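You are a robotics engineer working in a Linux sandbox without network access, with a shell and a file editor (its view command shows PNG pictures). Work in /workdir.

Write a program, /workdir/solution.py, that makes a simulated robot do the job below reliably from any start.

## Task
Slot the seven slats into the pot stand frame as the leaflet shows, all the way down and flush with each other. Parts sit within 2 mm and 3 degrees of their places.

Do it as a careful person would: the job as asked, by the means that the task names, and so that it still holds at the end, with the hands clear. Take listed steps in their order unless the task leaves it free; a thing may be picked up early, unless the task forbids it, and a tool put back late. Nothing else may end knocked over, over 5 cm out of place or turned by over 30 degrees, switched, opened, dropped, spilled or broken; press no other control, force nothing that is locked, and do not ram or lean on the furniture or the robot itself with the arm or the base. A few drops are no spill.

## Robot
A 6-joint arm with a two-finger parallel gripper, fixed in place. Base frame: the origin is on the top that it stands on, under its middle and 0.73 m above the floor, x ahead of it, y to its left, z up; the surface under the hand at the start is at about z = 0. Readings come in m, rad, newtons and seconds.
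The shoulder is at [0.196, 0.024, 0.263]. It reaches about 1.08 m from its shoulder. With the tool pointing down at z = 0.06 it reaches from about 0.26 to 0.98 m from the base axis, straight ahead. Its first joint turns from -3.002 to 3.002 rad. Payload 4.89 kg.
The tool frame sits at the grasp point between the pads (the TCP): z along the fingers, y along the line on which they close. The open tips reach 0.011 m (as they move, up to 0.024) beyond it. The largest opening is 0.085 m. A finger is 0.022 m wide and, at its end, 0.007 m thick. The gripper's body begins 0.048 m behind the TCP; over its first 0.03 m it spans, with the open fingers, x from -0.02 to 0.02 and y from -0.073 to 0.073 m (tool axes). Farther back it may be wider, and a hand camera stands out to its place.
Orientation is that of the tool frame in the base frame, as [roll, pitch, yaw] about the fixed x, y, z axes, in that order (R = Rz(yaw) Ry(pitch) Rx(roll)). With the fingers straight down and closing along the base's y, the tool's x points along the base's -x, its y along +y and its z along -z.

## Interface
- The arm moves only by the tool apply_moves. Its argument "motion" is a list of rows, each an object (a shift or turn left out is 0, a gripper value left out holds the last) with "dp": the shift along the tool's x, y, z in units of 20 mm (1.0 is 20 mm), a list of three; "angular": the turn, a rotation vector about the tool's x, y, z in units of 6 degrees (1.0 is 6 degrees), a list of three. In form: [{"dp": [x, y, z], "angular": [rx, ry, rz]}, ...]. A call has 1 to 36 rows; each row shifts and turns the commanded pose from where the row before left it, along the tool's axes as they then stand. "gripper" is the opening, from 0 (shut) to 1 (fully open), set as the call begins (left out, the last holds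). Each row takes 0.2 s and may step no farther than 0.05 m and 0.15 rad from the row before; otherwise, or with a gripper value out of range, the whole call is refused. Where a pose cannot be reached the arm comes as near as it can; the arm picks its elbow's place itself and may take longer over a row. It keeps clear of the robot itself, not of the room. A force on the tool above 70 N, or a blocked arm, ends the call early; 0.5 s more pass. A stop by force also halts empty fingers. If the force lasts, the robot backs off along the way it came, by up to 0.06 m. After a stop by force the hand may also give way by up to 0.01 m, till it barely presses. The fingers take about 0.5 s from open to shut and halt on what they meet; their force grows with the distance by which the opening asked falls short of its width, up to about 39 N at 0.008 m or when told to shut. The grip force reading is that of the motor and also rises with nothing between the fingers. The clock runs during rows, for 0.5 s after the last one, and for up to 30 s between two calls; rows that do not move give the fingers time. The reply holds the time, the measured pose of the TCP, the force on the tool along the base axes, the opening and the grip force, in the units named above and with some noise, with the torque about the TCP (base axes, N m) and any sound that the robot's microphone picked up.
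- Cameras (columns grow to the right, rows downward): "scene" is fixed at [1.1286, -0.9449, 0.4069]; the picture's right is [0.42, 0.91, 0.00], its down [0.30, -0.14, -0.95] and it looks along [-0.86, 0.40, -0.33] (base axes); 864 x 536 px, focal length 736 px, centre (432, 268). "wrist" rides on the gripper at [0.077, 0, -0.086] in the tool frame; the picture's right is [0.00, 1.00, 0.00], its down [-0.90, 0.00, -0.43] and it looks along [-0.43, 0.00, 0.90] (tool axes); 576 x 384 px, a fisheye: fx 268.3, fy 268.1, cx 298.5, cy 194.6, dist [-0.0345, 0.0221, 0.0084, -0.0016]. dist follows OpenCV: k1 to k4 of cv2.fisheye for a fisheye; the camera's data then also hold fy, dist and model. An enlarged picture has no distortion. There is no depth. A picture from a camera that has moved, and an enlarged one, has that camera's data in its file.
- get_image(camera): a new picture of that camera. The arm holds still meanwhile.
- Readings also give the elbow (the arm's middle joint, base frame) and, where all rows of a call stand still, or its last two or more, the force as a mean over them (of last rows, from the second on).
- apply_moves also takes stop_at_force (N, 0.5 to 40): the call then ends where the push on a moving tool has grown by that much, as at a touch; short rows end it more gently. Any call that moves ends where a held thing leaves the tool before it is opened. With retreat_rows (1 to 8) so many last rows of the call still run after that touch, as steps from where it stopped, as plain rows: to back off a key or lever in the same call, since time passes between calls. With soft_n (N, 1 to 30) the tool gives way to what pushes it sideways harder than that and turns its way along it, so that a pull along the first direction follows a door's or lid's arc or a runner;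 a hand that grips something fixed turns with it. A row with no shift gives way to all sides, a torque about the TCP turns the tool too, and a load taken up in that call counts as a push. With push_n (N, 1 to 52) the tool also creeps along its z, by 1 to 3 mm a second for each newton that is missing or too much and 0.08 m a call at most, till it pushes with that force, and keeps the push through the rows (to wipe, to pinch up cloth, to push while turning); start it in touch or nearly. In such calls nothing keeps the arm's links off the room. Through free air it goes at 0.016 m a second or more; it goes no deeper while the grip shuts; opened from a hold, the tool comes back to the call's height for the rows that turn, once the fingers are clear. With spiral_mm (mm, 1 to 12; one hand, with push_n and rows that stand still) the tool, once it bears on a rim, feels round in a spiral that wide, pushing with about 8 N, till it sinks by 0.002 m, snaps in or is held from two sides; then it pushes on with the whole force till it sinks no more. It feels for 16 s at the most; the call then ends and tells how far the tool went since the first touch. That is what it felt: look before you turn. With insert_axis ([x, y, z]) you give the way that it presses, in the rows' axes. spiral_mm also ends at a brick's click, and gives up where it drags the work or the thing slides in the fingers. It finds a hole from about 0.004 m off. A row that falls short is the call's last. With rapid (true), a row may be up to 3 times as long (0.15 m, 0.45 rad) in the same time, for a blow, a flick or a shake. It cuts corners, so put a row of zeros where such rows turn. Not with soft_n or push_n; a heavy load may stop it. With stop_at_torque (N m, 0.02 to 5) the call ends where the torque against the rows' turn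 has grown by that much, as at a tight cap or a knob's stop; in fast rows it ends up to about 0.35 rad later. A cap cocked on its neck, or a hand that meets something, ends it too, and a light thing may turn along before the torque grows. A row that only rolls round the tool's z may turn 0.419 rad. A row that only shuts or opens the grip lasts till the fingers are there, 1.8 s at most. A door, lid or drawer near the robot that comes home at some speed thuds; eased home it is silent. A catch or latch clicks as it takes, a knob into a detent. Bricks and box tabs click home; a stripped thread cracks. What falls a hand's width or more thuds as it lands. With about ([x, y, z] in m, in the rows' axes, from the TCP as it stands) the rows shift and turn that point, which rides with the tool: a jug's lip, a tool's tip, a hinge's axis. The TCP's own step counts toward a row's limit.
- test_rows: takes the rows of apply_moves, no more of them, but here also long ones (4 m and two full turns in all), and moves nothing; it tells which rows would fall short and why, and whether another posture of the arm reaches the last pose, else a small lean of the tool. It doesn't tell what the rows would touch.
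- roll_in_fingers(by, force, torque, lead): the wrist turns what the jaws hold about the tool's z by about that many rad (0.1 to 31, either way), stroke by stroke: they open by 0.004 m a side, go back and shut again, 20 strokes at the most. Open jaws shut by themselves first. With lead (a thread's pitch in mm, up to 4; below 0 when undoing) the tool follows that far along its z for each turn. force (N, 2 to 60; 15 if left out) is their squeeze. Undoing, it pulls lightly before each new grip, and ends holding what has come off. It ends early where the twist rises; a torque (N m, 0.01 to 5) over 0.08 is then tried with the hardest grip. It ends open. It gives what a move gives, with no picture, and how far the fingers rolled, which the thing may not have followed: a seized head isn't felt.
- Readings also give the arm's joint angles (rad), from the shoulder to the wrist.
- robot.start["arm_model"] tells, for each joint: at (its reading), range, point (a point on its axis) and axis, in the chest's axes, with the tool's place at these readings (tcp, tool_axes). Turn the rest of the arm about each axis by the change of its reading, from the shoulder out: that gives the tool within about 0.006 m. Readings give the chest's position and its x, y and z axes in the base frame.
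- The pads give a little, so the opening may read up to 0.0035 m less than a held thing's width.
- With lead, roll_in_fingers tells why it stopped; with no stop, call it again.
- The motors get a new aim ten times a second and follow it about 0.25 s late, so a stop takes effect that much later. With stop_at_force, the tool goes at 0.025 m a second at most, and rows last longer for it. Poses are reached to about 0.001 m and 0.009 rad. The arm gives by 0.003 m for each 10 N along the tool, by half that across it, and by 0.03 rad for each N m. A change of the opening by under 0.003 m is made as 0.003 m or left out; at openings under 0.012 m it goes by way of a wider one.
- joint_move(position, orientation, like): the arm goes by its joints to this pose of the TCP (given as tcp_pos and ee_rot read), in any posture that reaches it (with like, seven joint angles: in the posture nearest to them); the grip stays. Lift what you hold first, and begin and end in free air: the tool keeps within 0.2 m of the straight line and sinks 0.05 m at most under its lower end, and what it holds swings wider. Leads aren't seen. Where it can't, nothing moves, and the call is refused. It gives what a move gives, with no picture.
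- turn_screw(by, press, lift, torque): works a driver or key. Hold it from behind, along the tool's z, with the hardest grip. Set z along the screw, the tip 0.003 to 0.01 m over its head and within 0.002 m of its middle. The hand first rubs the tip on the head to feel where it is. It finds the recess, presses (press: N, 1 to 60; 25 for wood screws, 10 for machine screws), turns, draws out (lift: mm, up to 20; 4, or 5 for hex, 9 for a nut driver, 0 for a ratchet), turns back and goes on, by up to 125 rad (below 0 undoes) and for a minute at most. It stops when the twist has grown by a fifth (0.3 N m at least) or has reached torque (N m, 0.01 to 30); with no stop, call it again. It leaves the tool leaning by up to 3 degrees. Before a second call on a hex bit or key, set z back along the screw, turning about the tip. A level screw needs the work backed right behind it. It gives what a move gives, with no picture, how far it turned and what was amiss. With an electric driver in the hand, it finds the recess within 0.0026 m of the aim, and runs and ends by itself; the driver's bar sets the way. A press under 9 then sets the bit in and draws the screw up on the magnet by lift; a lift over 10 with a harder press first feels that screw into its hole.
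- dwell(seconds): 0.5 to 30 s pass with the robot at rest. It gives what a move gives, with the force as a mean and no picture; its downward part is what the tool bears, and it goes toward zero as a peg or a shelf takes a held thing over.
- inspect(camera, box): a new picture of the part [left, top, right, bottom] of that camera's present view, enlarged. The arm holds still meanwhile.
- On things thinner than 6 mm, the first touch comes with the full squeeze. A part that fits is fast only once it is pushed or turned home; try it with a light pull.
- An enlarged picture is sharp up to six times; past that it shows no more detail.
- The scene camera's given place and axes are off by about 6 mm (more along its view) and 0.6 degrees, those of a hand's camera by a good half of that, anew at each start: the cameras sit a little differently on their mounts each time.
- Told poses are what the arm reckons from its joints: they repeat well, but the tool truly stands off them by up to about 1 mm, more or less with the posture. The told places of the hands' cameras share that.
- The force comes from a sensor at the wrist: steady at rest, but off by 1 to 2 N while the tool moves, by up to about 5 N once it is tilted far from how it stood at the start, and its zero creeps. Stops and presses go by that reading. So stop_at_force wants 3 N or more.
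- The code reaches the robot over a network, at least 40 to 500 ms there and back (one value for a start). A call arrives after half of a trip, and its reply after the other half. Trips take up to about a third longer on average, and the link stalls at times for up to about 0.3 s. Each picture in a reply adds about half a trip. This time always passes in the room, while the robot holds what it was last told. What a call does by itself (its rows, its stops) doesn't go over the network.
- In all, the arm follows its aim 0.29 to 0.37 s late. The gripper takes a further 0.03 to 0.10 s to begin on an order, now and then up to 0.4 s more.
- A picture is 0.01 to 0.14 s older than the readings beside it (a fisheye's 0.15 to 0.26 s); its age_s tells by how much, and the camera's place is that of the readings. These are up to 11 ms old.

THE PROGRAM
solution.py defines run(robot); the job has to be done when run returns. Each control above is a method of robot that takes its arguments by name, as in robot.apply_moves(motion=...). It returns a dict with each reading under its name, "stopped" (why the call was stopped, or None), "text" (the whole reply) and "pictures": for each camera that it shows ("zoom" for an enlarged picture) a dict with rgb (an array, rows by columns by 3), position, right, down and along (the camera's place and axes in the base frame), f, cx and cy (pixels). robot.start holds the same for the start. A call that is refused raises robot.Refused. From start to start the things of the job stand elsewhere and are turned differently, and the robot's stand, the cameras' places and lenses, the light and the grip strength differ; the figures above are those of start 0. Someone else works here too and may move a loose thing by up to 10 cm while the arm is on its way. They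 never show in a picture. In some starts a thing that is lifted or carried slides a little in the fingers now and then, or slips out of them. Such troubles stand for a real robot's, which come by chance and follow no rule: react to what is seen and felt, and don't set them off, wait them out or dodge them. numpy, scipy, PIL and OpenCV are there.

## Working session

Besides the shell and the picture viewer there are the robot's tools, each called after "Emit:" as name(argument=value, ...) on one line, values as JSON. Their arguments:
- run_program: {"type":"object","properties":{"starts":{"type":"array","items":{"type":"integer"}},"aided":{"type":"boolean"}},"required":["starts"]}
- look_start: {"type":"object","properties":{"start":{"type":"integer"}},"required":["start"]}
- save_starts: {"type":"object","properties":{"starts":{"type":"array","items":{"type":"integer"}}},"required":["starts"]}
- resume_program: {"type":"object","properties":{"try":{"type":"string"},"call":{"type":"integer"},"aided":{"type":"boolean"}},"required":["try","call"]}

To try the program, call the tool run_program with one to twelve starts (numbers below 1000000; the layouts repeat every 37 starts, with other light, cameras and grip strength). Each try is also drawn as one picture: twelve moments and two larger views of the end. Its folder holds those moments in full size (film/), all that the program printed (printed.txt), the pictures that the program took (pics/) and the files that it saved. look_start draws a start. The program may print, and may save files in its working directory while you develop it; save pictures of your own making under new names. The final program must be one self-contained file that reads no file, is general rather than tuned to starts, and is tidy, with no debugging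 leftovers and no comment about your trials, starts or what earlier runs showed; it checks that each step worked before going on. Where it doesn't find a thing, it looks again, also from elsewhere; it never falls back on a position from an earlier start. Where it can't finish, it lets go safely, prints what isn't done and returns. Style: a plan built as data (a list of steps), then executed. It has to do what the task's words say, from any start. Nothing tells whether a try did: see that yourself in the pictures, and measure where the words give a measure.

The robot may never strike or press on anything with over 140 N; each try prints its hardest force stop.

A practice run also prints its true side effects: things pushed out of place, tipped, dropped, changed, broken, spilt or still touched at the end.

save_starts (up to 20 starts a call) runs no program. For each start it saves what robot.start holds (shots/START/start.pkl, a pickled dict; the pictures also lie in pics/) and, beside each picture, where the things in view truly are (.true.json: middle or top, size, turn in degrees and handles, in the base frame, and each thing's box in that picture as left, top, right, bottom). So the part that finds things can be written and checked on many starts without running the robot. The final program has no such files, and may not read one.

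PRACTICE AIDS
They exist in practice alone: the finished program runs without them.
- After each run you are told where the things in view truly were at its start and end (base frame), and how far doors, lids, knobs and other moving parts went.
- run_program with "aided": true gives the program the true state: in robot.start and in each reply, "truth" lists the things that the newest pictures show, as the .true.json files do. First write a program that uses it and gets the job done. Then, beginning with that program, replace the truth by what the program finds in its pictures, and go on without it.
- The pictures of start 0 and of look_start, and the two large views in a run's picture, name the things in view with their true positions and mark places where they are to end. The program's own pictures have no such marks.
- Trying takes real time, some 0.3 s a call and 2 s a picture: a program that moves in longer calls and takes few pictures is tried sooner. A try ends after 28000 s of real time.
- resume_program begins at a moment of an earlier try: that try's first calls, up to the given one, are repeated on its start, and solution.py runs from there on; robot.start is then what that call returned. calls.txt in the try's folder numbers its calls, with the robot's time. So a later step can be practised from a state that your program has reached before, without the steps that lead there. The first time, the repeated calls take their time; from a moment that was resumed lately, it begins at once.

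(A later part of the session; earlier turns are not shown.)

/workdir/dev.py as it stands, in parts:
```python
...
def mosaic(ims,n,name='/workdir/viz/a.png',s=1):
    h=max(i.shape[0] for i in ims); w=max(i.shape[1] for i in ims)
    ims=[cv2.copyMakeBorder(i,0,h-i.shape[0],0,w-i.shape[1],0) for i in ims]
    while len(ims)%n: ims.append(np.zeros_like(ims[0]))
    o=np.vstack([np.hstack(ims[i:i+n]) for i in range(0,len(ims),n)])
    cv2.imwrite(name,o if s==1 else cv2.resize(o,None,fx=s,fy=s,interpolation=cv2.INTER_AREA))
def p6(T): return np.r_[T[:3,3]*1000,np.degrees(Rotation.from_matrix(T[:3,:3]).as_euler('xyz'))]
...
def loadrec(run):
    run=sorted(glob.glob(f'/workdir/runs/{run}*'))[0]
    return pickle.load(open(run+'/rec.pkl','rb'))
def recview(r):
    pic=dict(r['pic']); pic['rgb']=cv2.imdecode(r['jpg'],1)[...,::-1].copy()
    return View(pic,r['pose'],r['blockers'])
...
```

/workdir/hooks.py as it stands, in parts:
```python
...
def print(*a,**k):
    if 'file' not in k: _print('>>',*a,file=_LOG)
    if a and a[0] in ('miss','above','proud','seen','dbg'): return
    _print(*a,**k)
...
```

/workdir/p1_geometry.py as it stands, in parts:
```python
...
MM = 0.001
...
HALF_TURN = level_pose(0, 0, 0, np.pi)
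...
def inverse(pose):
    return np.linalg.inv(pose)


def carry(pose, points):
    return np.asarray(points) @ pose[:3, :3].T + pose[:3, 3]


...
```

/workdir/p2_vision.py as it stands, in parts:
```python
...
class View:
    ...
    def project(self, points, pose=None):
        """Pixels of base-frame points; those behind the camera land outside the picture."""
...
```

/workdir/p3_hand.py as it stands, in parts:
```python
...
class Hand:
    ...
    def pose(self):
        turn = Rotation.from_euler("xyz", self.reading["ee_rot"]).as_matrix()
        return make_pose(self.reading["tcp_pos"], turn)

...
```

```bash
cd /workdir && cat hooks.py dev.py show.py exp_play.py; ls runs
```

```text
# ---- development hooks (not in the final file)
import pickle, sys, traceback
np.set_printoptions(suppress=True,precision=2,linewidth=200)
_LOG=open('log.txt','w'); _REC=[]
def _log(*a): print(*a,file=_LOG); _LOG.flush()
def _p6(T): return np.r_[T[:3,3]*1000,np.degrees(Rotation.from_matrix(T[:3,:3]).as_euler('xyz'))]
_print=print
def print(*a,**k):
    if 'file' not in k: _print('>>',*a,file=_LOG)
    if a and a[0] in ('miss','above','proud','seen','dbg'): return
    _print(*a,**k)
def _who(n=2): return sys._getframe(n).f_code.co_name
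_N=[0]
_move=Hand.move
def move(self,*g,**k):
    ok=_move(self,*g,**k); r=self.reading; _N[0]+=1
    e=''
    if g: d=inverse(g[-1])@self.pose; e=np.r_[d[:3,3]*1000,turn_of(d)/DEG]
    t=r['text'].split('\n'); extra=[x[:60] for x in t if not any(x.startswith(w) for w in ('clock','tcp_pos','ee_rot','ft_force','moment','width','finger_force','joint','elbow','chest','mean'))]
    _log(f"  #{_CALL[0]} {r['clock']:.1f} {_who()} z={r['tcp_pos'][2]*1000:.1f} lean={np.linalg.norm(lean_of(self.pose))/DEG:.0f} err",e,'F',r['ft_force'],'M',r['moment'],'w',round(r['width']*1000,1),'' if ok else 'NOT-THERE',extra or '')
    return ok
Hand.move=move
_vi=View.__init__
def vi(self,picture,pose,blockers=()):
    _vi(self,picture,pose,blockers); self.n=len(_REC)
    pic={k:v for k,v in picture.items() if k!='rgb'}
    _REC.append(dict(pic=pic,jpg=cv2.imencode('.png',np.asarray(picture['rgb'])[...,::-1])[1],pose=pose,blockers=blockers,fits=[],who=_who(3)))
View.__init__=vi
_look=Hand.look
def look(self,box=None):
    v=_look(self,box); _REC[v.n].update(tool=self.pose,opening=self.opening,who=_who(),truth=_TRUTH[0]); _log('  view',v.n,_who()); return v
Hand.look=look
_fit=fit_part
def fit_part(views,shape,colour,guess,*a,**k):
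    f=_fit(views,shape,colour,guess,*a,**k)
    for v in views: _REC[v.n]['fits'].append((shape,colour,guess,a,k,f.pose,f.support))
    _log('    fit',_who(),shape,colour,'sup %.2f/%.2f'%(f.support,f.weakest),'n',sum(len(e.points) for e in f.edges),'at',_p6(f.pose),'chg',_p6(inverse(guess)@f.pose))
    return f
_fm=fit_mount
def fit_mount(views,frame):
    m,f=_fm(views,frame); _log('  mount',_p6(m),'frame',_p6(f))
    for v in views: _REC[v.n]['pose']=v.pose
    return m,f
_sp=slat_places
def slat_places(top,size,colour,*a,**k):
    o=_sp(top,size,colour,*a,**k); _log('    places',size,colour,[(round(s,2),*[int(x) for x in _p6(p)[[0,1,5]]]) for s,p in o]); return o
class _Spy:
    def __init__(s,r): s.r=r; s.start=r.start; s.Refused=r.Refused; s.last={}; s.calls=0
    def __getattr__(s,n):
        f=getattr(s.r,n)
        def g(**k):
            o=f(**k); s.calls+=1; _CALL[0]=s.calls
            if n in('inspect','get_image'):
                _TRUTH[0]=o.get('truth')
                for t in (o.get('truth') or []):
                    if 'slat' in t['name'] or 'frame' in t['name']:
                        key=(t['name'],tuple(t['centre']),t['yaw'],t['tilt'])
                        if key not in s.last: _log('      TRUE',t['name'],[round(x*1000) for x in t['centre']],t['yaw'],t['tilt'],t['foot_top_z'])
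                        s.last[key]=1
            return o
        return g
_CALL=[0]; _TRUTH=[None]
_run=run
def run(robot):
    try: _run(_Spy(robot))
    except Exception: _log(traceback.format_exc()); raise
    finally: pickle.dump(_REC,open('rec.pkl','wb'))
import pickle,json,glob,os,sys,time
import numpy as np
np.set_printoptions(suppress=True,precision=2,linewidth=200)
for f in sorted(glob.glob('/workdir/p[0-9]_*.py')): exec(compile(open(f).read(),f,'exec'))
def draw(view,fits,k=1):
    im=cv2.resize(view.rgb[...,::-1].astype(np.uint8),None,fx=k,fy=k,interpolation=cv2.INTER_CUBIC)
    for shape,fit in fits:
        pts,_=outline(view,shape,fit.pose,())
        if len(pts):
            for p in (view.project(carry(fit.pose,pts))+.5)*k-.5: cv2.circle(im,tuple(np.round(p*16).astype(int)),8,(0,255,255),-1,shift=4)
        for e in fit.edges:
            if e.view is view and len(e.points):
                er=edge_errors(e,fit.pose)
                for p,r in zip((e.pixels+.5)*k-.5,er): cv2.circle(im,tuple(np.round(p*16).astype(int)),10,(255,0,0) if abs(r)<1.3 else (255,0,255),-1,shift=4)
    return im
def layers(v):
    L=v.layers
    return np.clip(L['mat'][...,None]*[0,120,0]+L['red'][...,None]*[0,0,255]+L['pale'][...,None]*[0,255,255]+L['brown'][...,None]*[255,80,80],0,255).astype(np.uint8)
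def mosaic(ims,n,name='/workdir/viz/a.png',s=1):
    h=max(i.shape[0] for i in ims); w=max(i.shape[1] for i in ims)
    ims=[cv2.copyMakeBorder(i,0,h-i.shape[0],0,w-i.shape[1],0) for i in ims]
    while len(ims)%n: ims.append(np.zeros_like(ims[0]))
    o=np.vstack([np.hstack(ims[i:i+n]) for i in range(0,len(ims),n)])
    cv2.imwrite(name,o if s==1 else cv2.resize(o,None,fx=s,fy=s,interpolation=cv2.INTER_AREA))
def p6(T): return np.r_[T[:3,3]*1000,np.degrees(Rotation.from_matrix(T[:3,:3]).as_euler('xyz'))]
def loadpic(path):
    d=json.load(open(path.replace('.png','.json'))); d['rgb']=cv2.imread(path)[...,::-1].copy(); return d
def loadrec(run):
    run=sorted(glob.glob(f'/workdir/runs/{run}*'))[0]
    return pickle.load(open(run+'/rec.pkl','rb'))
def recview(r):
    pic=dict(r['pic']); pic['rgb']=cv2.imdecode(r['jpg'],1)[...,::-1].copy()
    return View(pic,r['pose'],r['blockers'])
def refit(r,v=None):
    v=v or recview(r)
    return v,[(s,fit_part([v],s,c,g,*a,**k)) for s,c,g,a,k,_,_ in r['fits']]
from dev import *
R=loadrec(sys.argv[1]); ims=[]
k=float(os.environ.get('K',1.5))
for n in map(int,sys.argv[2:]):
    v,f=refit(R[n]); ims.append(draw(v,f,k))
    for (s,x),o in zip(f,R[n]['fits']): print(n,s,'%.2f %.2f'%(x.support,x.weakest),p6(inverse(o[2])@x.pose),p6(x.pose))
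mosaic(ims,int(os.environ.get('N',2)))

def run(robot):
    R=pickle.load(open(f'/workdir/runs/{RUN}/rec.pkl','rb')); r=R[VIEW]
    robot=_Spy(robot)
    st=pickle.load(open(f'/workdir/shots/{START}/start.pkl','rb'))
    robot.start={**st,**robot.start,'pictures':st['pictures']}
    job=Job(robot); hand=job.hand
    hand.mount=inverse(r['tool'])@r['pose']@make_pose((0,-0.25*MM,0.5*MM))
    job.frame=r['fits'][1][5]; grip=inverse(r['tool'])@r['fits'][0][5]
    seats=[p[1] for p in PLAN if len(p)>1]; job.filled=seats[:NF]; seat=seats[NF]
    for trial in range(6):
        home,grip=job.sight_seat(seat,grip)
        target=raised(home,ENTRY[seat.size]+3*MM)
        goal=target@make_pose((0.4*MM,0,0))@inverse(grip)
        hand.move(hand.aim@inverse(hand.pose)@goal,step=4*MM,settle=2)
        m=inverse(hand.pose)@goal
        aim=nudged(hand.aim,np.r_[m[:3,3],turn_of(m)]/2)
        hand.move(nudged(aim,[2*MM,2*MM,0,0,0,1.5*DEG]),aim,settle=2)
        ab=lambda: round(((hand.pose @ grip)[2, 3] - home[2, 3])/MM,1)
        end=(home[2,3]+HEIGHT/2+TIP+0.7*MM) if seat.size=='short' else (raised(home,2*MM)@inverse(grip))[2,3]
        hand.move(raised(hand.aim,end-hand.pose[2,3]),step=MM,touch=8,settle=1)
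        _log('RES',ab(),(hand.pose[2,3]-end)/MM)
        if hand.pose[2,3]-end<1*MM: break
        hand.move(raised(hand.aim,HOVER-home[2,3]-ab()*MM),step=3*MM)
    a0=hand.aim
    for d in [(0,0),(2,0),(-2,0),(2,0),(-2,0),(0,0),(0,2),(0,-2),(0,2),(0,-2)]:
        hand.move(nudged(a0,[d[0]*MM,d[1]*MM,0,0,0,0]),step=MM,settle=3)
        view=hand.look(WIDE_BOX)
        held=fit_part([view],seat.size,seat.colour,hand.pose@grip,IN_HAND,reach=2*MM)
        frame=fit_part([view],'frame','brown',job.frame,hidden=job.seated_solids()+placed_solids(seat.size,held.pose)); job.frame=frame.pose
        home=same_way(seat_pose(frame.pose,seat),held.pose)
        _log('RES',d,'rel',_p6(inverse(home)@held.pose),'F',hand.reading['ft_force'],'frame',_p6(frame.pose)[[0,1,2,5]],'grip',_p6(inverse(grip)@inverse(hand.pose)@held.pose))
        hand.look([250,20,350,120])
    pickle.dump(_REC,open('rec.pkl','wb'))
002_start1
004_start0
005_start0
006_start0
007_start1
007_start3
008_start0
009_start0
010_start0
011_start0
011_start1
011_start13
011_start2
012_start0
013_start0
014_start0
015_start0
```

View /workdir/start0/pics/000_scene.png

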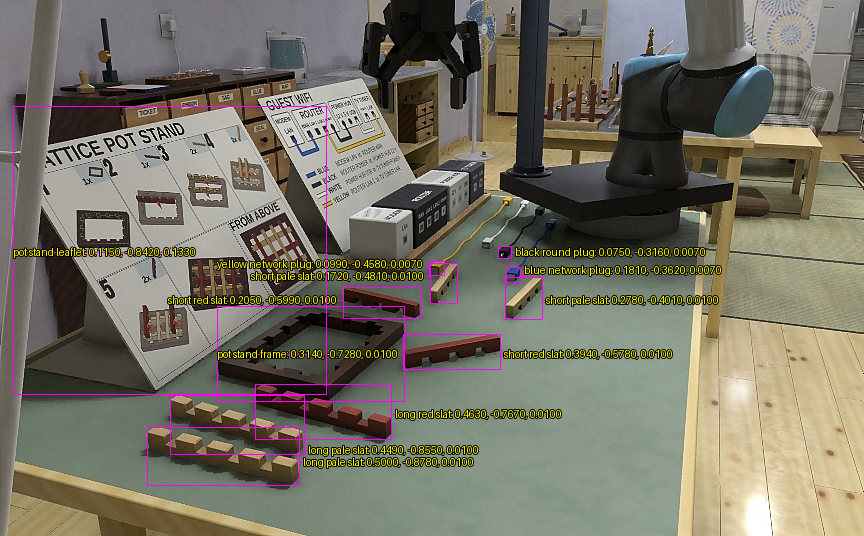

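```bash
cd /workdir && grep -h RES runs/014_start0/log.txt | cut -c1-220; echo; grep -h RES runs/015_start0/log.txt | cut -c1-220; ls runs/011_start13; grep -n "TROUBLE" -B25 -A25 runs/011_start13/log.txt | cut -c1-200 | head -120
```

```text
RES 11.2 2.121378322590059
RES 8.0 -1.1167107383577914
RES (0, 0) rel [0.55 0.09 8.07 0.02 0.99 0.14] F [0.1, 0.3, -0.2] frame [ 314.19 -728.41   10.35  130.77] grip [ 0.05 -0.06  0.08 -0.02  1.04  0.03]
RES (2, 0) rel [0.63 0.36 7.82 0.02 0.86 0.13] F [-1.0, -1.0, 0.2] frame [ 314.31 -728.3    10.43  130.68] grip [-0.56 -0.06 -0.2  -0.02  0.86  0.04]
RES (-2, 0) rel [ 0.48 -0.1   8.22  0.02  1.01 -0.13] F [1.1, 0.8, 0.0] frame [ 312.63 -729.71   10.54  131.05] grip [ 0.11 -0.05  0.11 -0.02  1.06  0.04]
RES (2, 0) rel [0.61 0.02 7.81 0.03 0.88 0.15] F [-1.1, -0.9, 0.1] frame [ 313.79 -728.43   10.44  130.67] grip [-0.57 -0.05 -0.21 -0.01  0.87  0.05]
RES (-2, 0) rel [ 0.43 -0.13  8.24  0.03  0.99 -0.12] F [0.9, 1.0, 0.4] frame [ 312.62 -729.59   10.49  131.05] grip [ 0.07 -0.05  0.08 -0.02  1.04  0.04]
RES (0, 0) rel [ 0.63 -0.22  7.86  0.03  0.92 -0.03] F [-1.1, -1.2, 0.3] frame [ 312.85 -729.13   10.51  130.86] grip [-0.58 -0.06 -0.28 -0.01  0.92  0.06]
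RES (0, 2) rel [ 0.65 -0.3   8.08  0.15  1.   -0.03] F [-0.5, 0.8, -0.4] frame [ 314.   -730.15   10.34  130.98] grip [-0.05 -0.05 -0.03 -0.    1.05  0.06]
RES (0, -2) rel [ 0.7   0.53  8.05  0.02  0.93 -0.05] F [0.8, -0.4, -0.3] frame [ 312.53 -728.06   10.32  131.  ] grip [-0.22 -0.06 -0.07 -0.02  0.98  0.06]
RES (0, 2) rel [ 0.71 -0.29  8.33  0.15  0.8  -0.05] F [-1.1, 0.7, 0.5] frame [ 314.03 -729.88   10.41  130.88] grip [-0.45 -0.05 -0.11 -0.01  0.85  0.06]
RES (0, -2) rel [ 0.67  0.52  8.04  0.02  1.02 -0.03] F [0.6, -0.9, 0.0] frame [ 312.63 -728.17   10.44  130.97] grip [ 0.05 -0.06  0.03 -0.03  1.07  0.06]

RES 1.7 -0.3332771703936019
RES (0, 0) rel [-0.02  0.1   1.37 -0.05  0.4  -0.17] F [0.0, -0.4, 0.1] frame [ 313.94 -728.41   10.47  130.4 ] grip [ 0.03  0.1  -0.28  0.13  0.47  0.01]
RES (2, 0) rel [ 0.52  0.15  1.34 -0.    0.38 -0.01] F [0.9, -1.0, 0.4] frame [ 313.15 -727.65   10.55  130.24] grip [-0.06  0.11 -0.32  0.17  0.45 -0.  ]
RES (-2, 0) rel [-0.18 -0.03  2.08  0.06  0.44 -0.12] F [-1.3, 0.3, 0.3] frame [ 314.89 -729.57   10.38  130.47] grip [ 0.03  0.09 -0.35  0.12  0.51  0.01]
RES (2, 0) rel [ 0.49  0.22  1.77 -0.07  0.53  0.12] F [0.2, -0.6, -0.2] frame [ 313.23 -727.65   10.51  130.13] grip [-0.08  0.11 -0.53  0.11  0.6  -0.03]
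RES (-2, 0) rel [-0.16 -0.05  2.09  0.06  0.49 -0.05] F [-1.2, -0.5, 0.1] frame [ 315.02 -729.56   10.19  130.4 ] grip [ 0.03  0.11 -0.33  0.12  0.5  -0.  ]
RES (0, 0) rel [ 0.51  0.26  1.65 -0.07  0.52 -0.04] F [1.4, -0.9, 0.3] frame [ 314.7  -729.03   10.35  130.33] grip [-0.07  0.1  -0.51  0.11  0.59  0.  ]
RES (0, 2) rel [ 0.5  -0.    1.68 -0.07  0.32 -0.03] F [0.4, -0.3, -0.3] frame [ 316.21 -727.29   10.35  130.32] grip [-0.07  0.09 -0.38  0.1   0.39 -0.01]
RES (0, -2) rel [ 0.5   0.61  1.71 -0.1   0.41 -0.01] F [0.3, 0.0, -0.2] frame [ 313.49 -729.21   10.48  130.28] grip [-0.07  0.09 -0.53  0.08  0.48 -0.02]
RES (0, 2) rel [ 0.16 -0.18  1.85  0.07  0.32  0.  ] F [-0.6, -0.8, -0.1] frame [ 315.29 -727.88   10.33  130.27] grip [-0.03  0.12 -0.33  0.13  0.39 -0.02]
RES (0, -2) rel [ 0.3   0.63  1.41 -0.09  0.35 -0.  ] F [0.5, -0.2, 0.1] frame [ 313.56 -729.34   10.39  130.28] grip [-0.05  0.1  -0.41  0.08  0.42 -0.01]
calls.txt
film
film.png
log.txt
pics
printed.txt
rec.pkl
solution.py
19-  #11 21.1 calibrate z=141.1 lean=0 err [ 0.26  0.2  -1.1  -0.03  0.11 -0.09] F [-0.8, 0.6, -0.7] M [-0.09, -0.11, 0.0] w 85.2  
20-  view 5 calibrate
21-  #13 23.1 calibrate z=140.3 lean=0 err [-0.04  0.16 -0.3   0.02  0.11  0.22] F [0.5, 0.5, -0.7] M [-0.05, 0.07, -0.01] w 85.2  
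22-  view 6 calibrate
23-  #15 27.8 calibrate z=119.9 lean=0 err [-0.33  0.39  0.1  -0.21 -0.    0.08] F [-1.3, -0.2, -0.6] M [0.03, -0.18, 0.01] w 85.2  
24-  view 7 calibrate
25-  #17 30.1 calibrate z=240.0 lean=0 err [-0.53  0.2   0.    0.09  0.    0.08] F [-0.5, 0.3, -1.1] M [-0.04, -0.07, -0.01] w 85.2  
26-  view 8 calibrate
27-  mount [-1.16 -1.26 -1.13 -0.17  0.62 -0.13] frame [ 381.5  -732.57   10.01    0.      0.    139.96]
28-    fit calibrate frame brown sup 1.00/1.00 n 155 at [ 381.57 -732.57    9.95    0.      0.    139.97] chg [-0.05 -0.04 -0.06  0.    0.    0.02]
29-    fit calibrate frame brown sup 0.99/0.97 n 153 at [ 381.81 -732.63    9.73    0.      0.    139.82] chg [-0.27 -0.15 -0.28  0.    0.   -0.14]
30-    fit calibrate frame brown sup 0.97/1.00 n 250 at [ 381.55 -732.49    9.99    0.      0.    139.92] chg [ 0.01 -0.09 -0.02  0.    0.   -0.04]
31-    fit calibrate frame brown sup 0.99/1.00 n 291 at [ 381.34 -732.55   10.04    0.      0.    139.93] chg [ 0.14  0.09  0.03  0.    0.   -0.03]
32-    fit calibrate frame brown sup 1.00/0.98 n 248 at [ 381.58 -732.59   10.1     0.      0.    139.92] chg [-0.08 -0.03  0.09  0.    0.   -0.04]
33-    fit calibrate frame brown sup 0.98/0.99 n 294 at [ 381.53 -732.64    9.99    0.      0.    140.05] chg [-0.07  0.04 -0.02  0.    0.    0.1 ]
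34-    fit calibrate frame brown sup 0.99/1.00 n 157 at [ 381.43 -732.48   10.1     0.      0.    140.03] chg [ 0.11 -0.02  0.09  0.    0.    0.07]
35-    places long red [(0.89, 483, -818, 48), (0.25, 539, -728, 63), (0.14, 497, -750, 79), (0.11, 571, -708, 56), (0.08, 515, -740, 72), (0.06, 469, -830, 51)]
36-  #19 36.9 travel z=110.1 lean=0 err [ 0.07 -0.21 -0.1  -0.21 -0.11  0.04] F [-0.5, 0.2, 0.0] M [-0.04, -0.06, 0.0] w 85.2  
37-  view 9 look_closely
38-    places long red [(0.95, 479, -822, 48), (0.17, 497, -748, 79), (0.09, 489, -806, 48), (0.09, 515, -740, 72), (0.08, 465, -834, 51), (0.01, 483, -760, 79)]
39-    fit look_closely long red sup 0.85/1.00 n 159 at [ 480.97 -818.65   10.05    0.      0.     50.04] chg [3.9  1.53 0.05 0.   0.   2.04]
40-  #21 41.5 pick z=57.1 lean=0 err [-0.55 -0.42  0.2  -0.09 -0.11 -0.09] F [-0.4, 0.2, -0.2] M [-0.03, -0.05, 0.01] w 21.2  
41-      TRUE long red slat [542, -746, 10] -130.0 0 [0.0, 0.02]
42-  view 10 pick
43-    fit pick long red sup 0.42/0.00 n 134 at [ 488.53 -809.24    9.79    0.      0.     49.89] chg [12.07  0.26 -0.21  0.    0.   -0.16]
44:>> TROUBLE place [Seat(size='long', colour='red', offset=0)] the slat is no longer where it was
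45-  #23 43.4 rise z=120.0 lean=0 err [ 0.18 -0.64  0.   -0.09 -0.11 -0.09] F [-0.3, 0.2, -0.7] M [-0.03, -0.03, 0.0] w 21.2  
46-  #24 45.5 recover z=119.8 lean=0 err  F [-0.1, 0.1, -0.8] M [-0.02, -0.01, 0.0] w 85.2  
47-  view 11 recover
48-  #28 47.3 rise z=149.4 lean=0 err [ 0.77 -2.43 90.6  -0.21 -0.23 -0.09] F [-0.1, 0.3, -0.7] M [-0.03, -0.02, -0.02] w 85.2 NOT-THERE ['out of reach, approached as far as the arm can: row 3 (row 3'
49-  #29 50.6 spot_frame z=239.8 lean=0 err [ 0.41 -0.26  0.2  -0.03 -0.23  0.01] F [-0.6, 0.2, -0.7] M [-0.03, -0.08, -0.01] w 85.2  
50-  view 13 spot_frame
51-    fit spot_frame frame brown sup 1.00/1.00 n 156 at [ 381.45 -732.66    9.79    0.      0.    139.95] chg [ 1.91 -2.2  -0.21  0.    0.   -0.05]
52-  #31 55.9 survey z=239.6 lean=0 err [-0.36 -0.25  0.4  -0.32  0.11  0.06] F [0.0, 0.1, -0.9] M [-0.01, 0.0, -0.01] w 85.2  
53-  view 14 survey
54-  #33 60.5 survey z=239.7 lean=0 err [ 0.25 -0.16  0.3  -0.21 -0.29 -0.05] F [-0.3, 0.3, -0.5] M [-0.04, -0.03, 0.0] w 85.2  
55-  view 15 survey
56-  #35 65.2 survey z=239.7 lean=0 err [ 0.04  0.43  0.3   0.38 -0.11  0.06] F [-0.2, 0.4, -0.4] M [-0.06, -0.03, 0.01] w 85.2  
57-  view 16 survey
58-    places long red [(0.88, 547, -744, 48), (0.42, 567, -714, 56), (0.17, 529, -734, 67), (0.1, 549, -722, 63), (0.09, 533, -756, 51), (0.06, 511, -740, 79)]
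59-  #38 76.3 travel z=110.0 lean=0 err [ 0.09  0.12  0.   -0.38 -0.17 -0.19] F [-0.9, 0.0, -0.2] M [0.0, -0.13, 0.01] w 85.2  
60-  view 17 look_closely
61-    places long red [(0.95, 541, -750, 48), (0.35, 563, -716, 56), (0.2, 527, -734, 67), (0.19, 543, -724, 63), (0.12, 509, -742, 75), (0.08, 527, -762, 51)]
62-    fit look_closely long red sup 0.84/0.98 n 157 at [ 542.87 -746.17   10.07    0.      0.     49.88] chg [4.28 1.95 0.07 0.   0.   1.88]
63-  #40 80.9 pick z=57.8 lean=0 err [-0.27  0.66 -0.5  -0.21 -0.06  0.21] F [0.1, 0.5, 0.2] M [-0.08, 0.03, 0.01] w 21.6  
64-  view 18 pick
65-    fit pick long red sup 1.00/1.00 n 246 at [ 542.22 -746.15   10.85    0.      0.     49.83] chg [-0.41  0.51  0.85  0.    0.   -0.05]
66-  #42 83.2 pick z=32.8 lean=0 err [-0.2   0.78 -1.   -0.41 -0.12  0.36] F [-0.4, -0.1, 0.1] M [0.01, -0.06, 0.01] w 21.6  
67-  #43 84.3 set_opening z=32.9 lean=0 err  F [-0.5, -0.2, 0.3] M [0.04, -0.1, 0.0] w 12.0  
68-  #44 85.9 rise z=90.6 lean=0 err [-0.09  0.43 -0.6  -0.41 -0.12  0.36] F [-0.8, 0.0, -1.1] M [0.01, -0.12, 0.0] w 12.0  
69-  #45 90.6 travel z=89.4 lean=1 err [-0.17  0.14  0.6   0.21 -0.63  0.03] F [-0.5, 0.5, -0.5] M [-0.06, -0.07, 0.0] w 12.0  
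--
315->> above 9.068965844398456
316-  #181 345.8 set_opening z=53.3 lean=1 err  F [-0.4, -0.2, 0.4] M [0.04, -0.06, 0.02] w 19.2  
317-  #182 346.9 rise z=71.0 lean=1 err [ 0.3  -0.6  -0.69 -0.48  0.28 -0.37] F [-0.9, 0.3, -1.7] M [-0.04, -0.11, -0.01] w 19.2  
318-  #183 348.2 press z=71.1 lean=1 err [ 0.52 -0.31 -0.8  -0.38  0.34 -0.31] F [-0.4, -0.1, -0.9] M [0.03, -0.06, -0.01] w 0.0  
319-  #184 352.4 press z=51.8 lean=1 err [ 0.55  0.19 -9.5  -0.38  0.34 -0.31] F [-0.1, -0.3, 1.8] M [0.04, -0.01, 0.02] w 0.0 NOT-THERE ['stopped in row 18: the force on the tool changed by as much '
320->> proud -0.5000000000000004
321-  #185 353.7 rise z=89.7 lean=1 err [-0.42 -0.96  0.3  -0.38  0.34 -0.31] F [-0.6, 0.4, 0.0] M [-0.04, -0.08, -0.01] w 0.0  
322-  #186 355.9 place z=89.8 lean=1 err  F [-0.2, 0.4, 0.2] M [-0.05, -0.03, -0.01] w 85.2  
323-      TRUE short pale slat [396, -744, 18] -130.0 0 [0.008, 0.028]
324-  view 43 place
325->> seen Seat(size='short', colour='pale', offset=-0.018000000000000002) 1.0 1.0
326-    places short red [(0.97, 557, -668, 15), (0.94, 179, -608, 135), (0.64, 559, -732, 51), (0.63, 535, -760, 48), (0.44, 577, -700, 60), (0.19, 531, -724, 79)]
327-  #188 365.1 travel z=108.0 lean=1 err [ 1.14 -1.97  2.    0.2  -0.52 -0.31] F [-0.1, 0.2, -0.2] M [-0.02, -0.03, -0.01] w 85.2  
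328-  view 44 look_closely
329-    places short red [(1.0, 187, -618, 135), (0.06, 199, -632, 139), (0.04, 175, -604, 139), (0.02, 285, -676, 164), (0.0, 267, -678, 151), (0.0, 241, -664, 144)]
330-    fit look_closely short red sup 0.96/1.00 n 138 at [ 186.18 -614.41   10.24    0.      0.    137.2 ] chg [ 3.87 -2.17  0.24  0.    0.    1.2 ]
331-  #190 369.6 pick z=59.4 lean=0 err [ 0.41 -1.59  2.4   0.09 -0.34 -0.14] F [-0.4, 0.3, 0.3] M [-0.03, -0.06, 0.01] w 20.4  
332-  view 45 pick
333-    fit pick short red sup 0.96/0.99 n 189 at [ 185.72 -613.8    10.93    0.      0.    137.22] chg [ 0.75 -0.14  0.93  0.    0.    0.02]
334-  #192 371.6 pick z=36.6 lean=0 err [ 0.48 -1.57  2.61 -0.23 -0.34 -0.2 ] F [-0.3, 0.5, 0.0] M [-0.05, -0.03, 0.01] w 20.4  
335-  #193 372.8 set_opening z=36.6 lean=0 err  F [-0.1, 0.7, 0.3] M [-0.1, 0.0, 0.01] w 12.0  
336-  #194 374.4 rise z=87.4 lean=0 err [ 0.62 -1.42  2.6  -0.23 -0.34 -0.2 ] F [-0.7, 0.8, -0.4] M [-0.12, -0.09, 0.0] w 0.0 NOT-THERE ['stopped in row 4: the held thing left the tool; the commande']
337-  #195 375.3 rise z=90.3 lean=0 err [ 0.14  0.15 -0.3  -0.23 -0.34 -0.2 ] F [-0.6, 0.2, -0.4] M [-0.03, -0.08, -0.01] w 0.0  
338-  #196 380.4 travel z=90.7 lean=0 err [ 0.76 -0.11 -0.7  -0.38  0.17 -0.31] F [0.1, 0.3, 0.2] M [-0.02, 0.0, -0.01] w 0.0  
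339-  #197 382.5 sight_seat z=71.1 lean=0 err [ 0.55 -0.2  -0.5  -0.32  0.17 -0.25] F [-0.8, 0.8, 0.3] M [-0.11, -0.13, 0.02] w 0.0  
340:>> TROUBLE place [Seat(size='short', colour='red', offset=0.054000000000000006)] the slat slipped out of the fingers
341-  #198 384.1 rise z=120.5 lean=0 err [ 0.63 -0.26 -0.5  -0.32  0.17 -0.25] F [-0.2, -0.2, -0.1] M [0.03, -0.03, -0.01] w 0.0  
342-  #199 386.2 recover z=120.5 lean=0 err  F [-0.5, 0.1, -0.2] M [0.0, -0.07, -0.01] w 84.8  
343-  view 46 recover
344-  #203 388.9 rise z=241.2 lean=0 err [ 0.13 -1.02 -1.2  -0.32  0.17 -0.25] F [0.0, 0.6, -0.2] M [-0.08, 0.0, -0.01] w 84.8  
345-  #204 392.1 spot_frame z=241.4 lean=0 err [ 1.22 -0.65 -1.4  -0.21  0.11 -0.03] F [-0.5, 0.6, 0.4] M [-0.09, -0.07, -0.01] w 84.8  
346-  view 48 spot_frame
347-    fit spot_frame frame brown sup 1.00/1.00 n 154 at [ 382.08 -732.15    9.8     0.      0.    140.14] chg [-0.04 -0.56 -0.2   0.    0.    0.14]
348-  #206 397.3 survey z=241.2 lean=0 err [-0.48 -0.34 -1.2  -0.26  0.29 -0.06] F [-0.2, 0.8, -0.4] M [-0.1, -0.04, 0.01] w 84.8  
349-  view 49 survey
350-  #208 402.2 survey z=241.3 lean=1 err [ 0.37 -0.47 -1.3  -0.49 -0.29 -0.17] F [0.4, 0.4, -0.2] M [-0.05, 0.05, -0.01] w 84.8  
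351-  view 50 survey
352-  #210 406.8 survey z=241.2 lean=1 err [ 0.48  0.47 -1.2   0.32 -0.4  -0.34] F [0.1, 0.4, 0.2] M [-0.06, 0.01, 0.0] w 84.8  
353-  view 51 survey
354-    places short red [(0.99, 558, -668, 15), (0.94, 180, -608, 135), (0.15, 394, -746, 144), (0.14, 366, -722, 135), (0.13, 90, -816, 39), (0.11, 192, -622, 139)]
355-  #212 417.3 travel z=110.0 lean=0 err [ 0.22 -0.81  0.   -0.26 -0.4  -0.31] F [0.3, 0.6, -0.2] M [-0.07, 0.02, 0.0] w 84.8  
356-  view 52 look_closely
357-    places short red [(1.0, 188, -618, 135), (0.06, 200, -632, 139), (0.05, 176, -604, 139), (0.02, 286, -676, 164), (0.0, 266, -674, 151), (0.0, 248, -670, 144)]
358-    fit look_closely short red sup 0.96/1.00 n 137 at [ 186.25 -614.33   10.14    0.      0.    137.32] chg [ 3.96 -1.47  0.14  0.    0.    1.32]
359-  #214 421.9 pick z=61.9 lean=0 err [ 0.09 -0.71 -0.1  -0.38 -0.29 -0.02] F [0.1, 1.1, 0.4] M [-0.15, 0.03, 0.01] w 21.2  
360-  view 53 pick
361-    fit pick short red sup 0.98/1.00 n 189 at [ 186.56 -614.37    9.61    0.      0.    137.36] chg [-0.25 -0.18 -0.39  0.    0.    0.04]
362-  #216 424.1 pick z=36.3 lean=0 err [-0.78 -0.99  0.4  -0.47 -0.17 -0.46] F [-0.5, 0.7, 0.6] M [-0.09, -0.07, 0.01] w 21.2  
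363-  #217 425.3 set_opening z=36.3 lean=0 err  F [-0.4, 0.9, 0.8] M [-0.13, -0.04, 0.02] w 12.0  
364-  #218 426.8 rise z=89.7 lean=0 err [ 0.23 -1.66  0.31 -0.47 -0.17 -0.46] F [-0.1, 1.2, -0.1] M [-0.16, -0.01, -0.02] w 12.0  
365-  #219 431.9 travel z=90.7 lean=1 err [-0.42 -0.29 -0.7  -0.38  0.29 -0.27] F [0.6, 0.1, -0.7] M [0.0, 0.08, 0.0] w 12.0  
```

```bash
cd /workdir && python3 - <<'E'
import json,glob
d=json.load(open(glob.glob('shots/0/pics/*scene.true.json')[0]))
for t in (d if isinstance(d,list) else d.get('things',d)):
    if 'slat' in t['name'] or 'frame' in t['name']: print(t)
E
for r in runs/011_*; do echo $r; grep -h "fit \(look_closely\|pick\|sight_seat\) \(short\|long\)" $r/log.txt | awk '{printf "%s %s %s ", $2,$3,$4; for(i=1;i<=NF;i++) if($i=="chg"){for(j=i+1;j<=NF;j++) printf "%s ", $j}; print ""}' | grep -v look_cl | head -30; done
```

```text
{'name': 'pot stand frame', 'centre': [0.314, -0.728, 0.01], 'size': [0.188, 0.152, 0.02], 'yaw': 131.0, 'tilt': 0, 'foot_top_z': [0.0, 0.02], 'box': [217, 306, 404, 401]}
{'name': 'long pale slat', 'centre': [0.449, -0.855, 0.01], 'size': [0.163, 0.012, 0.02], 'yaw': -141.0, 'tilt': 0, 'foot_top_z': [0.0, 0.02], 'box': [170, 395, 304, 454]}
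{'name': 'long red slat', 'centre': [0.463, -0.767, 0.01], 'size': [0.163, 0.012, 0.02], 'yaw': -141.0, 'tilt': 0, 'foot_top_z': [0.0, 0.02], 'box': [255, 384, 391, 439]}
{'name': 'long pale slat', 'centre': [0.5, -0.878, 0.01], 'size': [0.163, 0.012, 0.02], 'yaw': -136.0, 'tilt': 0, 'foot_top_z': [0.0, 0.02], 'box': [147, 427, 299, 485]}
{'name': 'short red slat', 'centre': [0.205, -0.599, 0.01], 'size': [0.127, 0.012, 0.02], 'yaw': 34.0, 'tilt': 0, 'foot_top_z': [0.0, 0.02], 'box': [343, 287, 420, 318]}
{'name': 'short pale slat', 'centre': [0.172, -0.481, 0.01], 'size': [0.127, 0.012, 0.02], 'yaw': 140.0, 'tilt': 0, 'foot_top_z': [0.0, 0.02], 'box': [430, 263, 457, 303]}
{'name': 'short pale slat', 'centre': [0.278, -0.401, 0.01], 'size': [0.127, 0.012, 0.02], 'yaw': -51.0, 'tilt': 0, 'foot_top_z': [0.0, 0.02], 'box': [505, 277, 542, 319]}
{'name': 'short red slat', 'centre': [0.394, -0.578, 0.01], 'size': [0.127, 0.012, 0.02], 'yaw': 87.0, 'tilt': 0, 'foot_top_z': [0.0, 0.02], 'box': [403, 334, 500, 369]}
runs/011_start0
pick long red [ 0.02 1.12 1.18 0. 0. -0.13] 
sight_seat long red [ 0.1 0.37 1.2 -0. 0.35 -0.17] 
sight_seat long red [-0.01 -0.02 0.08 0.04 -0.02 -0.03] 
pick long pale [ 0.16 0.02 1.27 0. 0. -0.17] 
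sight_seat long pale [ 0.09 0.26 0.75 0.37 0.57 -0.22] 
sight_seat long pale [-0.02 0.08 0.09 0.1 0.78 0. ] 
pick long pale [-0.37 -0. 0.28 0. 0. -0. ] 
sight_seat long pale [ 0.99 0.46 1.77 -0.27 0.82 -0.11] 
pick short pale [ 1.59 -0.41 0.79 0. 0. 0.02] 
sight_seat short pale [ 0.07 0.37 1.19 -0.03 0.2 -0.31] 
sight_seat short pale [ 0.04 0.01 0.56 -0.01 -0.18 -0.01] 
sight_seat short pale [ 0.01 -0.01 0.19 -0.01 0.49 0.01] 
sight_seat short pale [ 0.01 -0.01 0. -0.01 0. 0.03] 
sight_seat short pale [ 0.01 -0. 0.11 -0.01 -0.08 -0.01] 
sight_seat short pale [-0. 0.01 -0.06 -0.01 0.06 0. ] 
runs/011_start1
pick long red [0.21 0.2 0.79 0. 0. 0.04] 
sight_seat long red [0.12 0.21 0.11 0.1 0.53 0.24] 
pick long pale [-0.55 -0.07 0.84 0. 0. 0.06] 
sight_seat long pale [ 0.13 0.21 -0.06 -0.02 0.67 0.16] 
sight_seat long pale [-0.01 0.02 0.13 0.01 0.03 0.05] 
sight_seat long pale [-0.01 0.01 0.24 0.04 0.19 -0.01] 
pick long pale [-0.25 0.25 1.09 0. 0. 0.06] 
sight_seat long pale [ 0.08 0.25 -0.24 0.06 0.49 0.3 ] 
sight_seat long pale [ 0.01 -0.01 0.11 0.06 0.69 -0.06] 
pick short pale [-0.16 0.07 -0.08 0. 0. -0.06] 
sight_seat short pale [ 1.15 0.34 0.16 -0.02 0.6 0.24] 
pick short pale [ 0.06 0.51 -0.26 0. 0. 0.17] 
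sight_seat short pale [ 1. 0.27 0.47 -0.01 0.56 0.14] 
sight_seat short pale [0.01 0.02 0.1 0. 0.79 0.09] 
pick short red [ 0.01 -0.22 -0.37 0. 0. -0.04] 
sight_seat short red [ 1.11 0.32 0.45 -0.02 0.33 0.27] 
sight_seat short red [ 0.06 -0. 0.17 -0. -0.09 -0.01] 
sight_seat short red [-0.01 -0.01 0. 0. 0.01 -0.03] 
sight_seat short red [ 0. 0.01 -0.03 -0. 0.03 0. ] 
pick short red [-1.09 -0.05 -0.38 0. 0. -0.1 ] 
sight_seat short red [ 1.63 0.3 0.33 -0.01 0.52 0.27] 
runs/011_start13
pick long red [12.07 0.26 -0.21 0. 0. -0.16] 
pick long red [-0.41 0.51 0.85 0. 0. -0.05] 
sight_seat long red [ 0.35 0.28 -2.51 -0. -0.17 0.17] 
sight_seat long red [-0.28 -0.01 -0.02 -0.12 4. -0.03] 
sight_seat long red [-0.21 -0. 0.11 0.02 1.43 0.06] 
sight_seat long red [-0.04 -0.01 0.11 -0.03 0.4 -0.03] 
pick long pale [-0.61 0.1 0.04 0. 0. 0.02] 
sight_seat long pale [ 0.65 0.53 1. -0.31 1.69 0.13] 
sight_seat long pale [-0.08 -0.26 -2.02 0.07 0.49 0.11] 
sight_seat long pale [-0.04 0.02 0.04 0.06 2.62 0.02] 
pick long pale [ 0.14 0.12 0.61 0. 0. -0.03] 
sight_seat long pale [ 0.18 0.21 -0.62 -0.28 0.17 0.49] 
pick short pale [0.59 0.08 0.82 0. 0. 0.01] 
sight_seat short pale [-0.06 0.36 0.54 -0.03 0.5 0.12] 
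sight_seat short pale [ 0.01 -0.01 0.04 -0.02 -0.12 0.01] 
sight_seat short pale [ 0.04 0.01 0.15 -0.02 -0.01 0. ] 
pick short pale [0.05 0.2 0.97 0. 0. 0.16] 
sight_seat short pale [ 0.35 0.37 0.64 -0.02 0.47 0.13] 
pick short red [ 0.75 -0.14 0.93 0. 0. 0.02] 
pick short red [-0.25 -0.18 -0.39 0. 0. 0.04] 
sight_seat short red [ 1.31 0.33 -1.19 -0.03 -0.19 0.13] 
pick short red [ 1.21 0.15 -0.79 0. 0. 0.05] 
sight_seat short red [ 1.87 0.41 0.3 -0.04 0.49 0.09] 
sight_seat short red [ 0.18 -0.01 0.45 -0.02 0.04 -0.1 ] 
sight_seat short red [-0.11 0. 0.11 -0.02 0.6 -0.03] 
runs/011_start2
pick long red [-0.1 0.61 0.44 0. 0. -0.15] 
sight_seat long red [ 0.42 0.19 -3.39 0. -0.18 -0.04] 
sight_seat long red [-0.15 -0.02 -0.92 -0. 0.77 0. ] 
sight_seat long red [-0.03 -0.02 -0.23 -0.02 0.25 0.01] 
sight_seat long red [-0.03 0. -0. -0.02 0.08 0.04] 
pick long pale [-0.12 0.08 0.37 0. 0. -0.02] 
sight_seat long pale [ 0.31 0.15 -0.31 0.19 0.67 -0.03] 
pick long pale [0.13 0.06 0.48 0. 0. 0.36] 
sight_seat long pale [-0.03 0.18 -0.51 0.04 0.71 -0.04] 
pick short pale [ 0.8 0.27 0.7 0. 0. -0.07] 
sight_seat short pale [ 0.03 0.27 1.1 -0.02 1.03 -0.09] 
pick short pale [ 0.8 0.25 0.54 0. 0. -0.06] 
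sight_seat short pale [ 0.16 0.25 -0.03 -0.02 0.4 -0.04] 
sight_seat short pale [ 0. 0.01 -0.04 -0.02 0.03 -0.01] 
sight_seat short pale [ 0.01 0. 0.05 -0.01 -0.09 0.01] 
sight_seat short pale [-0.01 -0.02 -0.01 -0.01 0.42 -0.04] 
sight_seat short pale [-0.02 -0.01 -0.04 -0.01 0.04 0.03] 
pick short red [ 1.1 0.14 0.54 0. 0. -0. ] 
sight_seat short red [-0.77 0.24 0.55 -0.01 0.21 0.01] 
pick short red [ 1.17 0.04 0.61 0. 0. -0.02] 
sight_seat short red [ 0.21 0.25 0.2 -0.01 0.36 -0.11] 
sight_seat short red [-0.03 -0. -0.25 0. 0.25 0.01] 
sight_seat short red [ 0.05 0.03 0.27 -0.01 0.63 -0.04] 
sight_seat short red [-0.06 -0.05 -0.24 -0. -0.44 0.06] 
sight_seat short red [ 0.02 0.05 0.21 -0.01 0.44 -0.03] 
sight_seat short red [ 0.01 -0.03 -0.12 -0.01 -0.58 0.06] 
```

```bash
cd /workdir && cat t8.py; cat exp_ins.py; K=1.5 python3 show.py 014 0 2
```

```text
from dev import *
import dev
def fs(b):
    (ox, oy), (ix, iy), z = FRAME_OUTER / 2, FRAME_INNER / 2, HEIGHT / 2
    return [block((ix, -oy, -z), (ox, oy, z),b,b), block((-ox, -oy, -z), (-ix, oy, z),b,b),
            block((-ox, iy, -z), (ox, oy, z),b,b), block((-ox, -oy, -z), (ox, -iy, z),b,b)]
for run in sys.argv[1:]:
  R=loadrec(run)
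  cal=[r for r in R if r['who']=='calibrate'][:7]
  m0=inverse(R[1]['tool'])@R[1]['pose']
  for b in (0,0.45,0.8):
    SOLIDS['frame']=fs(b*MM)
    vs=[recview(r) for r in cal]
    for v,r in zip(vs,cal): v.pose=r['tool']@m0
    err,frame=fit_mount(vs,cal[0]['fits'][0][2]); m=m0@err
    out={'long':[],'short':[],'frame':[]}; hand=[]
    for r in R:
        if r['who'] in('pick','sight_seat') and r['fits'] and len(out['frame'])<12:
            v=recview(r); v.pose=r['tool']@m
            for s,c,g,a,k,pose,sup in r['fits']:
                if r['who']=='pick' or s=='frame':
                    f=fit_part([v],s,c,pose,(.02,.02,.004,0,0,.1),reach=2*MM,hidden=k.get('hidden',()))
                    if f.sound: out[s].append(f.pose[2,3]*1e3-10)
    print(run,b,p6(err),p6(frame),{k:np.round(x,1).tolist() for k,x in out.items()})

def run(robot):
    R=pickle.load(open('/workdir/runs/011_start0/rec.pkl','rb')); r=R[VIEW]
    robot=_Spy(robot)
    st=pickle.load(open('/workdir/shots/0/start.pkl','rb'))
    robot.start={**st,**robot.start,'pictures':st['pictures']}
    job=Job(robot); hand=job.hand
    hand.mount=inverse(r['tool'])@r['pose']@make_pose((0,-0.25*MM,0.5*MM))
    job.frame=r['fits'][1][5]; grip=inverse(r['tool'])@r['fits'][0][5]
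    seats=[p[1] for p in PLAN if len(p)>1]; job.filled=seats[:NF]; seat=seats[NF]
    ends = np.array([[-1, 0, 0], [1, 0, 0]]) * LENGTH[seat.size] / 2 - [0, 0, HEIGHT / 2]
    rng=np.random.default_rng(1)
    def rows(L,**k):
        hand.reading=robot.apply_moves(motion=[{'dp':[x/20 for x in p[:3]],'angular':[0,0,p[3]/6]} for p in L],**k)
        t=hand.reading['text'].split('\n'); return [x[:150] for x in t if not any(x.startswith(w) for w in ('clock','tcp_pos','ee_rot','ft_force','moment','width','finger_force','joint','elbow','chest','mean'))]
    for trial in range(TRIALS):
        g0=grip
        home,grip=job.sight_seat(seat,grip)
        off=rng.uniform(-1,1,2)*OFF*MM
        target=raised(home,ENTRY[seat.size]+3*MM)
        goal=target@make_pose((*off,0))@inverse(grip)
        hand.move(hand.aim@inverse(hand.pose)@goal,step=4*MM,settle=2)
        m=inverse(hand.pose)@goal
        aim=nudged(hand.aim,np.r_[m[:3,3],turn_of(m)]/2)
        hand.move(nudged(aim,[2*MM,2*MM,0,0,0,1.5*DEG]),aim,settle=2)
        miss=(carry(inverse(target) @ hand.pose @ grip, ends) - ends)/MM
        left=8.5*MM if seat.size=='short' else 0
        ab=lambda: round(((hand.pose @ grip)[2, 3] - home[2, 3])/MM,1)
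        out=[]
        for f in FORCES:
            hand.move(raised(hand.aim,left-ab()*MM),step=MM,touch=f,settle=1); out.append(ab())
            if ab()<left/MM+2: break
        else:
            a0=hand.aim
            if trial%2:
                w=[(1,0,0,0),(-1,1,0,0),(-1,-1,0,0),(1,-1,0,0),(1,1,0,0),(-1,0,0,0)]
                e=rows([np.array(p)*1.2 for p in w for p in (p,(0,0,0,0))],push_n=6); out+=['wiggle',ab(),e]
            else:
                e=rows([(0,0,0,0)]*3,push_n=8,spiral_mm=2); out+=['spiral',ab(),e]
            hand.aim=make_pose(hand.pose[:3,3],a0[:3,:3])
        _log('RES',trial,'miss along %.2f across %.2f %.2f'%(miss[0,0],miss[0,1],miss[1,1]),out,'gripchg',_p6(inverse(g0)@grip))
        hand.move(raised(hand.aim,HOVER-home[2,3]-ab()*MM),step=3*MM)
    pickle.dump(_REC,open('rec.pkl','wb'))
0 short 0.71 0.69 [ 0.06  0.01 -0.05 -0.02 -0.44  0.  ] [ 302.1  -714.73   43.45   -0.07   -0.24   40.37]
0 frame 1.00 1.00 [-0.13 -0.23 -0.1   0.    0.   -0.02] [ 314.3  -728.32   10.38    0.      0.    130.72]
2 short 0.78 0.71 [ 0.05 -0.06  0.08 -0.02  1.04  0.03] [ 302.8  -714.34   26.43    0.02    0.99   40.91]
2 frame 1.00 1.00 [-0.26 -0.28  0.35  0.    0.    0.04] [ 314.19 -728.41   10.35    0.      0.    130.77]
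```

```bash
cd /workdir && cat > t9.py <<'E'
from dev import *
R=loadrec(sys.argv[1]); ims=[]
for i,r in enumerate(R):
    if r['who']=='sight_seat' and r['fits'][0][0]=='short' and R[i-1]['who']=='pick':
        for j in (i-1,i):
            q=R[j]; v=recview(q); s,c,g,a,k,pose,sup=q['fits'][0]
            if (inverse(pose)@v.pose)[0,3]<0: pose=pose@HALF_TURN
            cpt=v.project(carry(pose,[[0.0635,0,0]]))[0]
            K=7; w=36
            x0,y0=int(cpt[0]-w),int(cpt[1]-w)
            pad=cv2.copyMakeBorder(v.rgb[...,::-1].astype(np.uint8),100,100,100,100,0)
            im=cv2.resize(pad[y0+100:y0+100+2*w,x0+100:x0+100+2*w],None,fx=K,fy=K,interpolation=cv2.INTER_CUBIC)
            im=np.clip((im/255.)**0.7*255,0,255).astype(np.uint8)
            for x,z,col in ((62.3,10,(255,255,255)),(63.5,8.8,(0,255,0)),(63.5,-8.8,(255,0,0)),(62.3,-10,(255,0,255))):
                for y in (-6,6):
                    p=(v.project(carry(pose,np.array([[x,y,z]])*MM))[0]-[x0,y0]+.5)*K-.5
                    cv2.circle(im,tuple(np.round(p).astype(int)),2,col,-1)
            ims.append(im); print(j,v.rgb.shape,v.focal,p6(inverse(pose)@v.pose))
mosaic(ims[:6],3)
E
python3 t9.py 011_start1/ 2>/dev/null || python3 t9.py 011_start13
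```

```text
35 (576, 576, 3) [296.5 296.5] [ 80.08   2.28 135.95 153.95  -0.46 -89.2 ]
36 (576, 576, 3) [296.5 296.5] [ 77.24   0.57 112.92 154.96  -0.4  -89.84]
41 (576, 576, 3) [296.5 296.5] [ 79.39   2.13 135.36 154.06  -0.34 -89.41]
42 (576, 576, 3) [296.5 296.5] [ 76.95   0.58 113.34 155.05  -0.42 -89.85]
53 (576, 576, 3) [296.5 296.5] [ 79.39   2.6  138.36 154.18  -0.81 -89.73]
54 (576, 576, 3) [296.5 296.5] [ 76.85   0.59 113.87 154.39  -0.4  -89.85]
57 (576, 576, 3) [296.5 296.5] [ 80.25   0.47 140.37 154.18  -0.46 -89.72]
58 (576, 576, 3) [296.5 296.5] [ 75.36   0.56 113.14 154.67  -0.39 -89.81]
```

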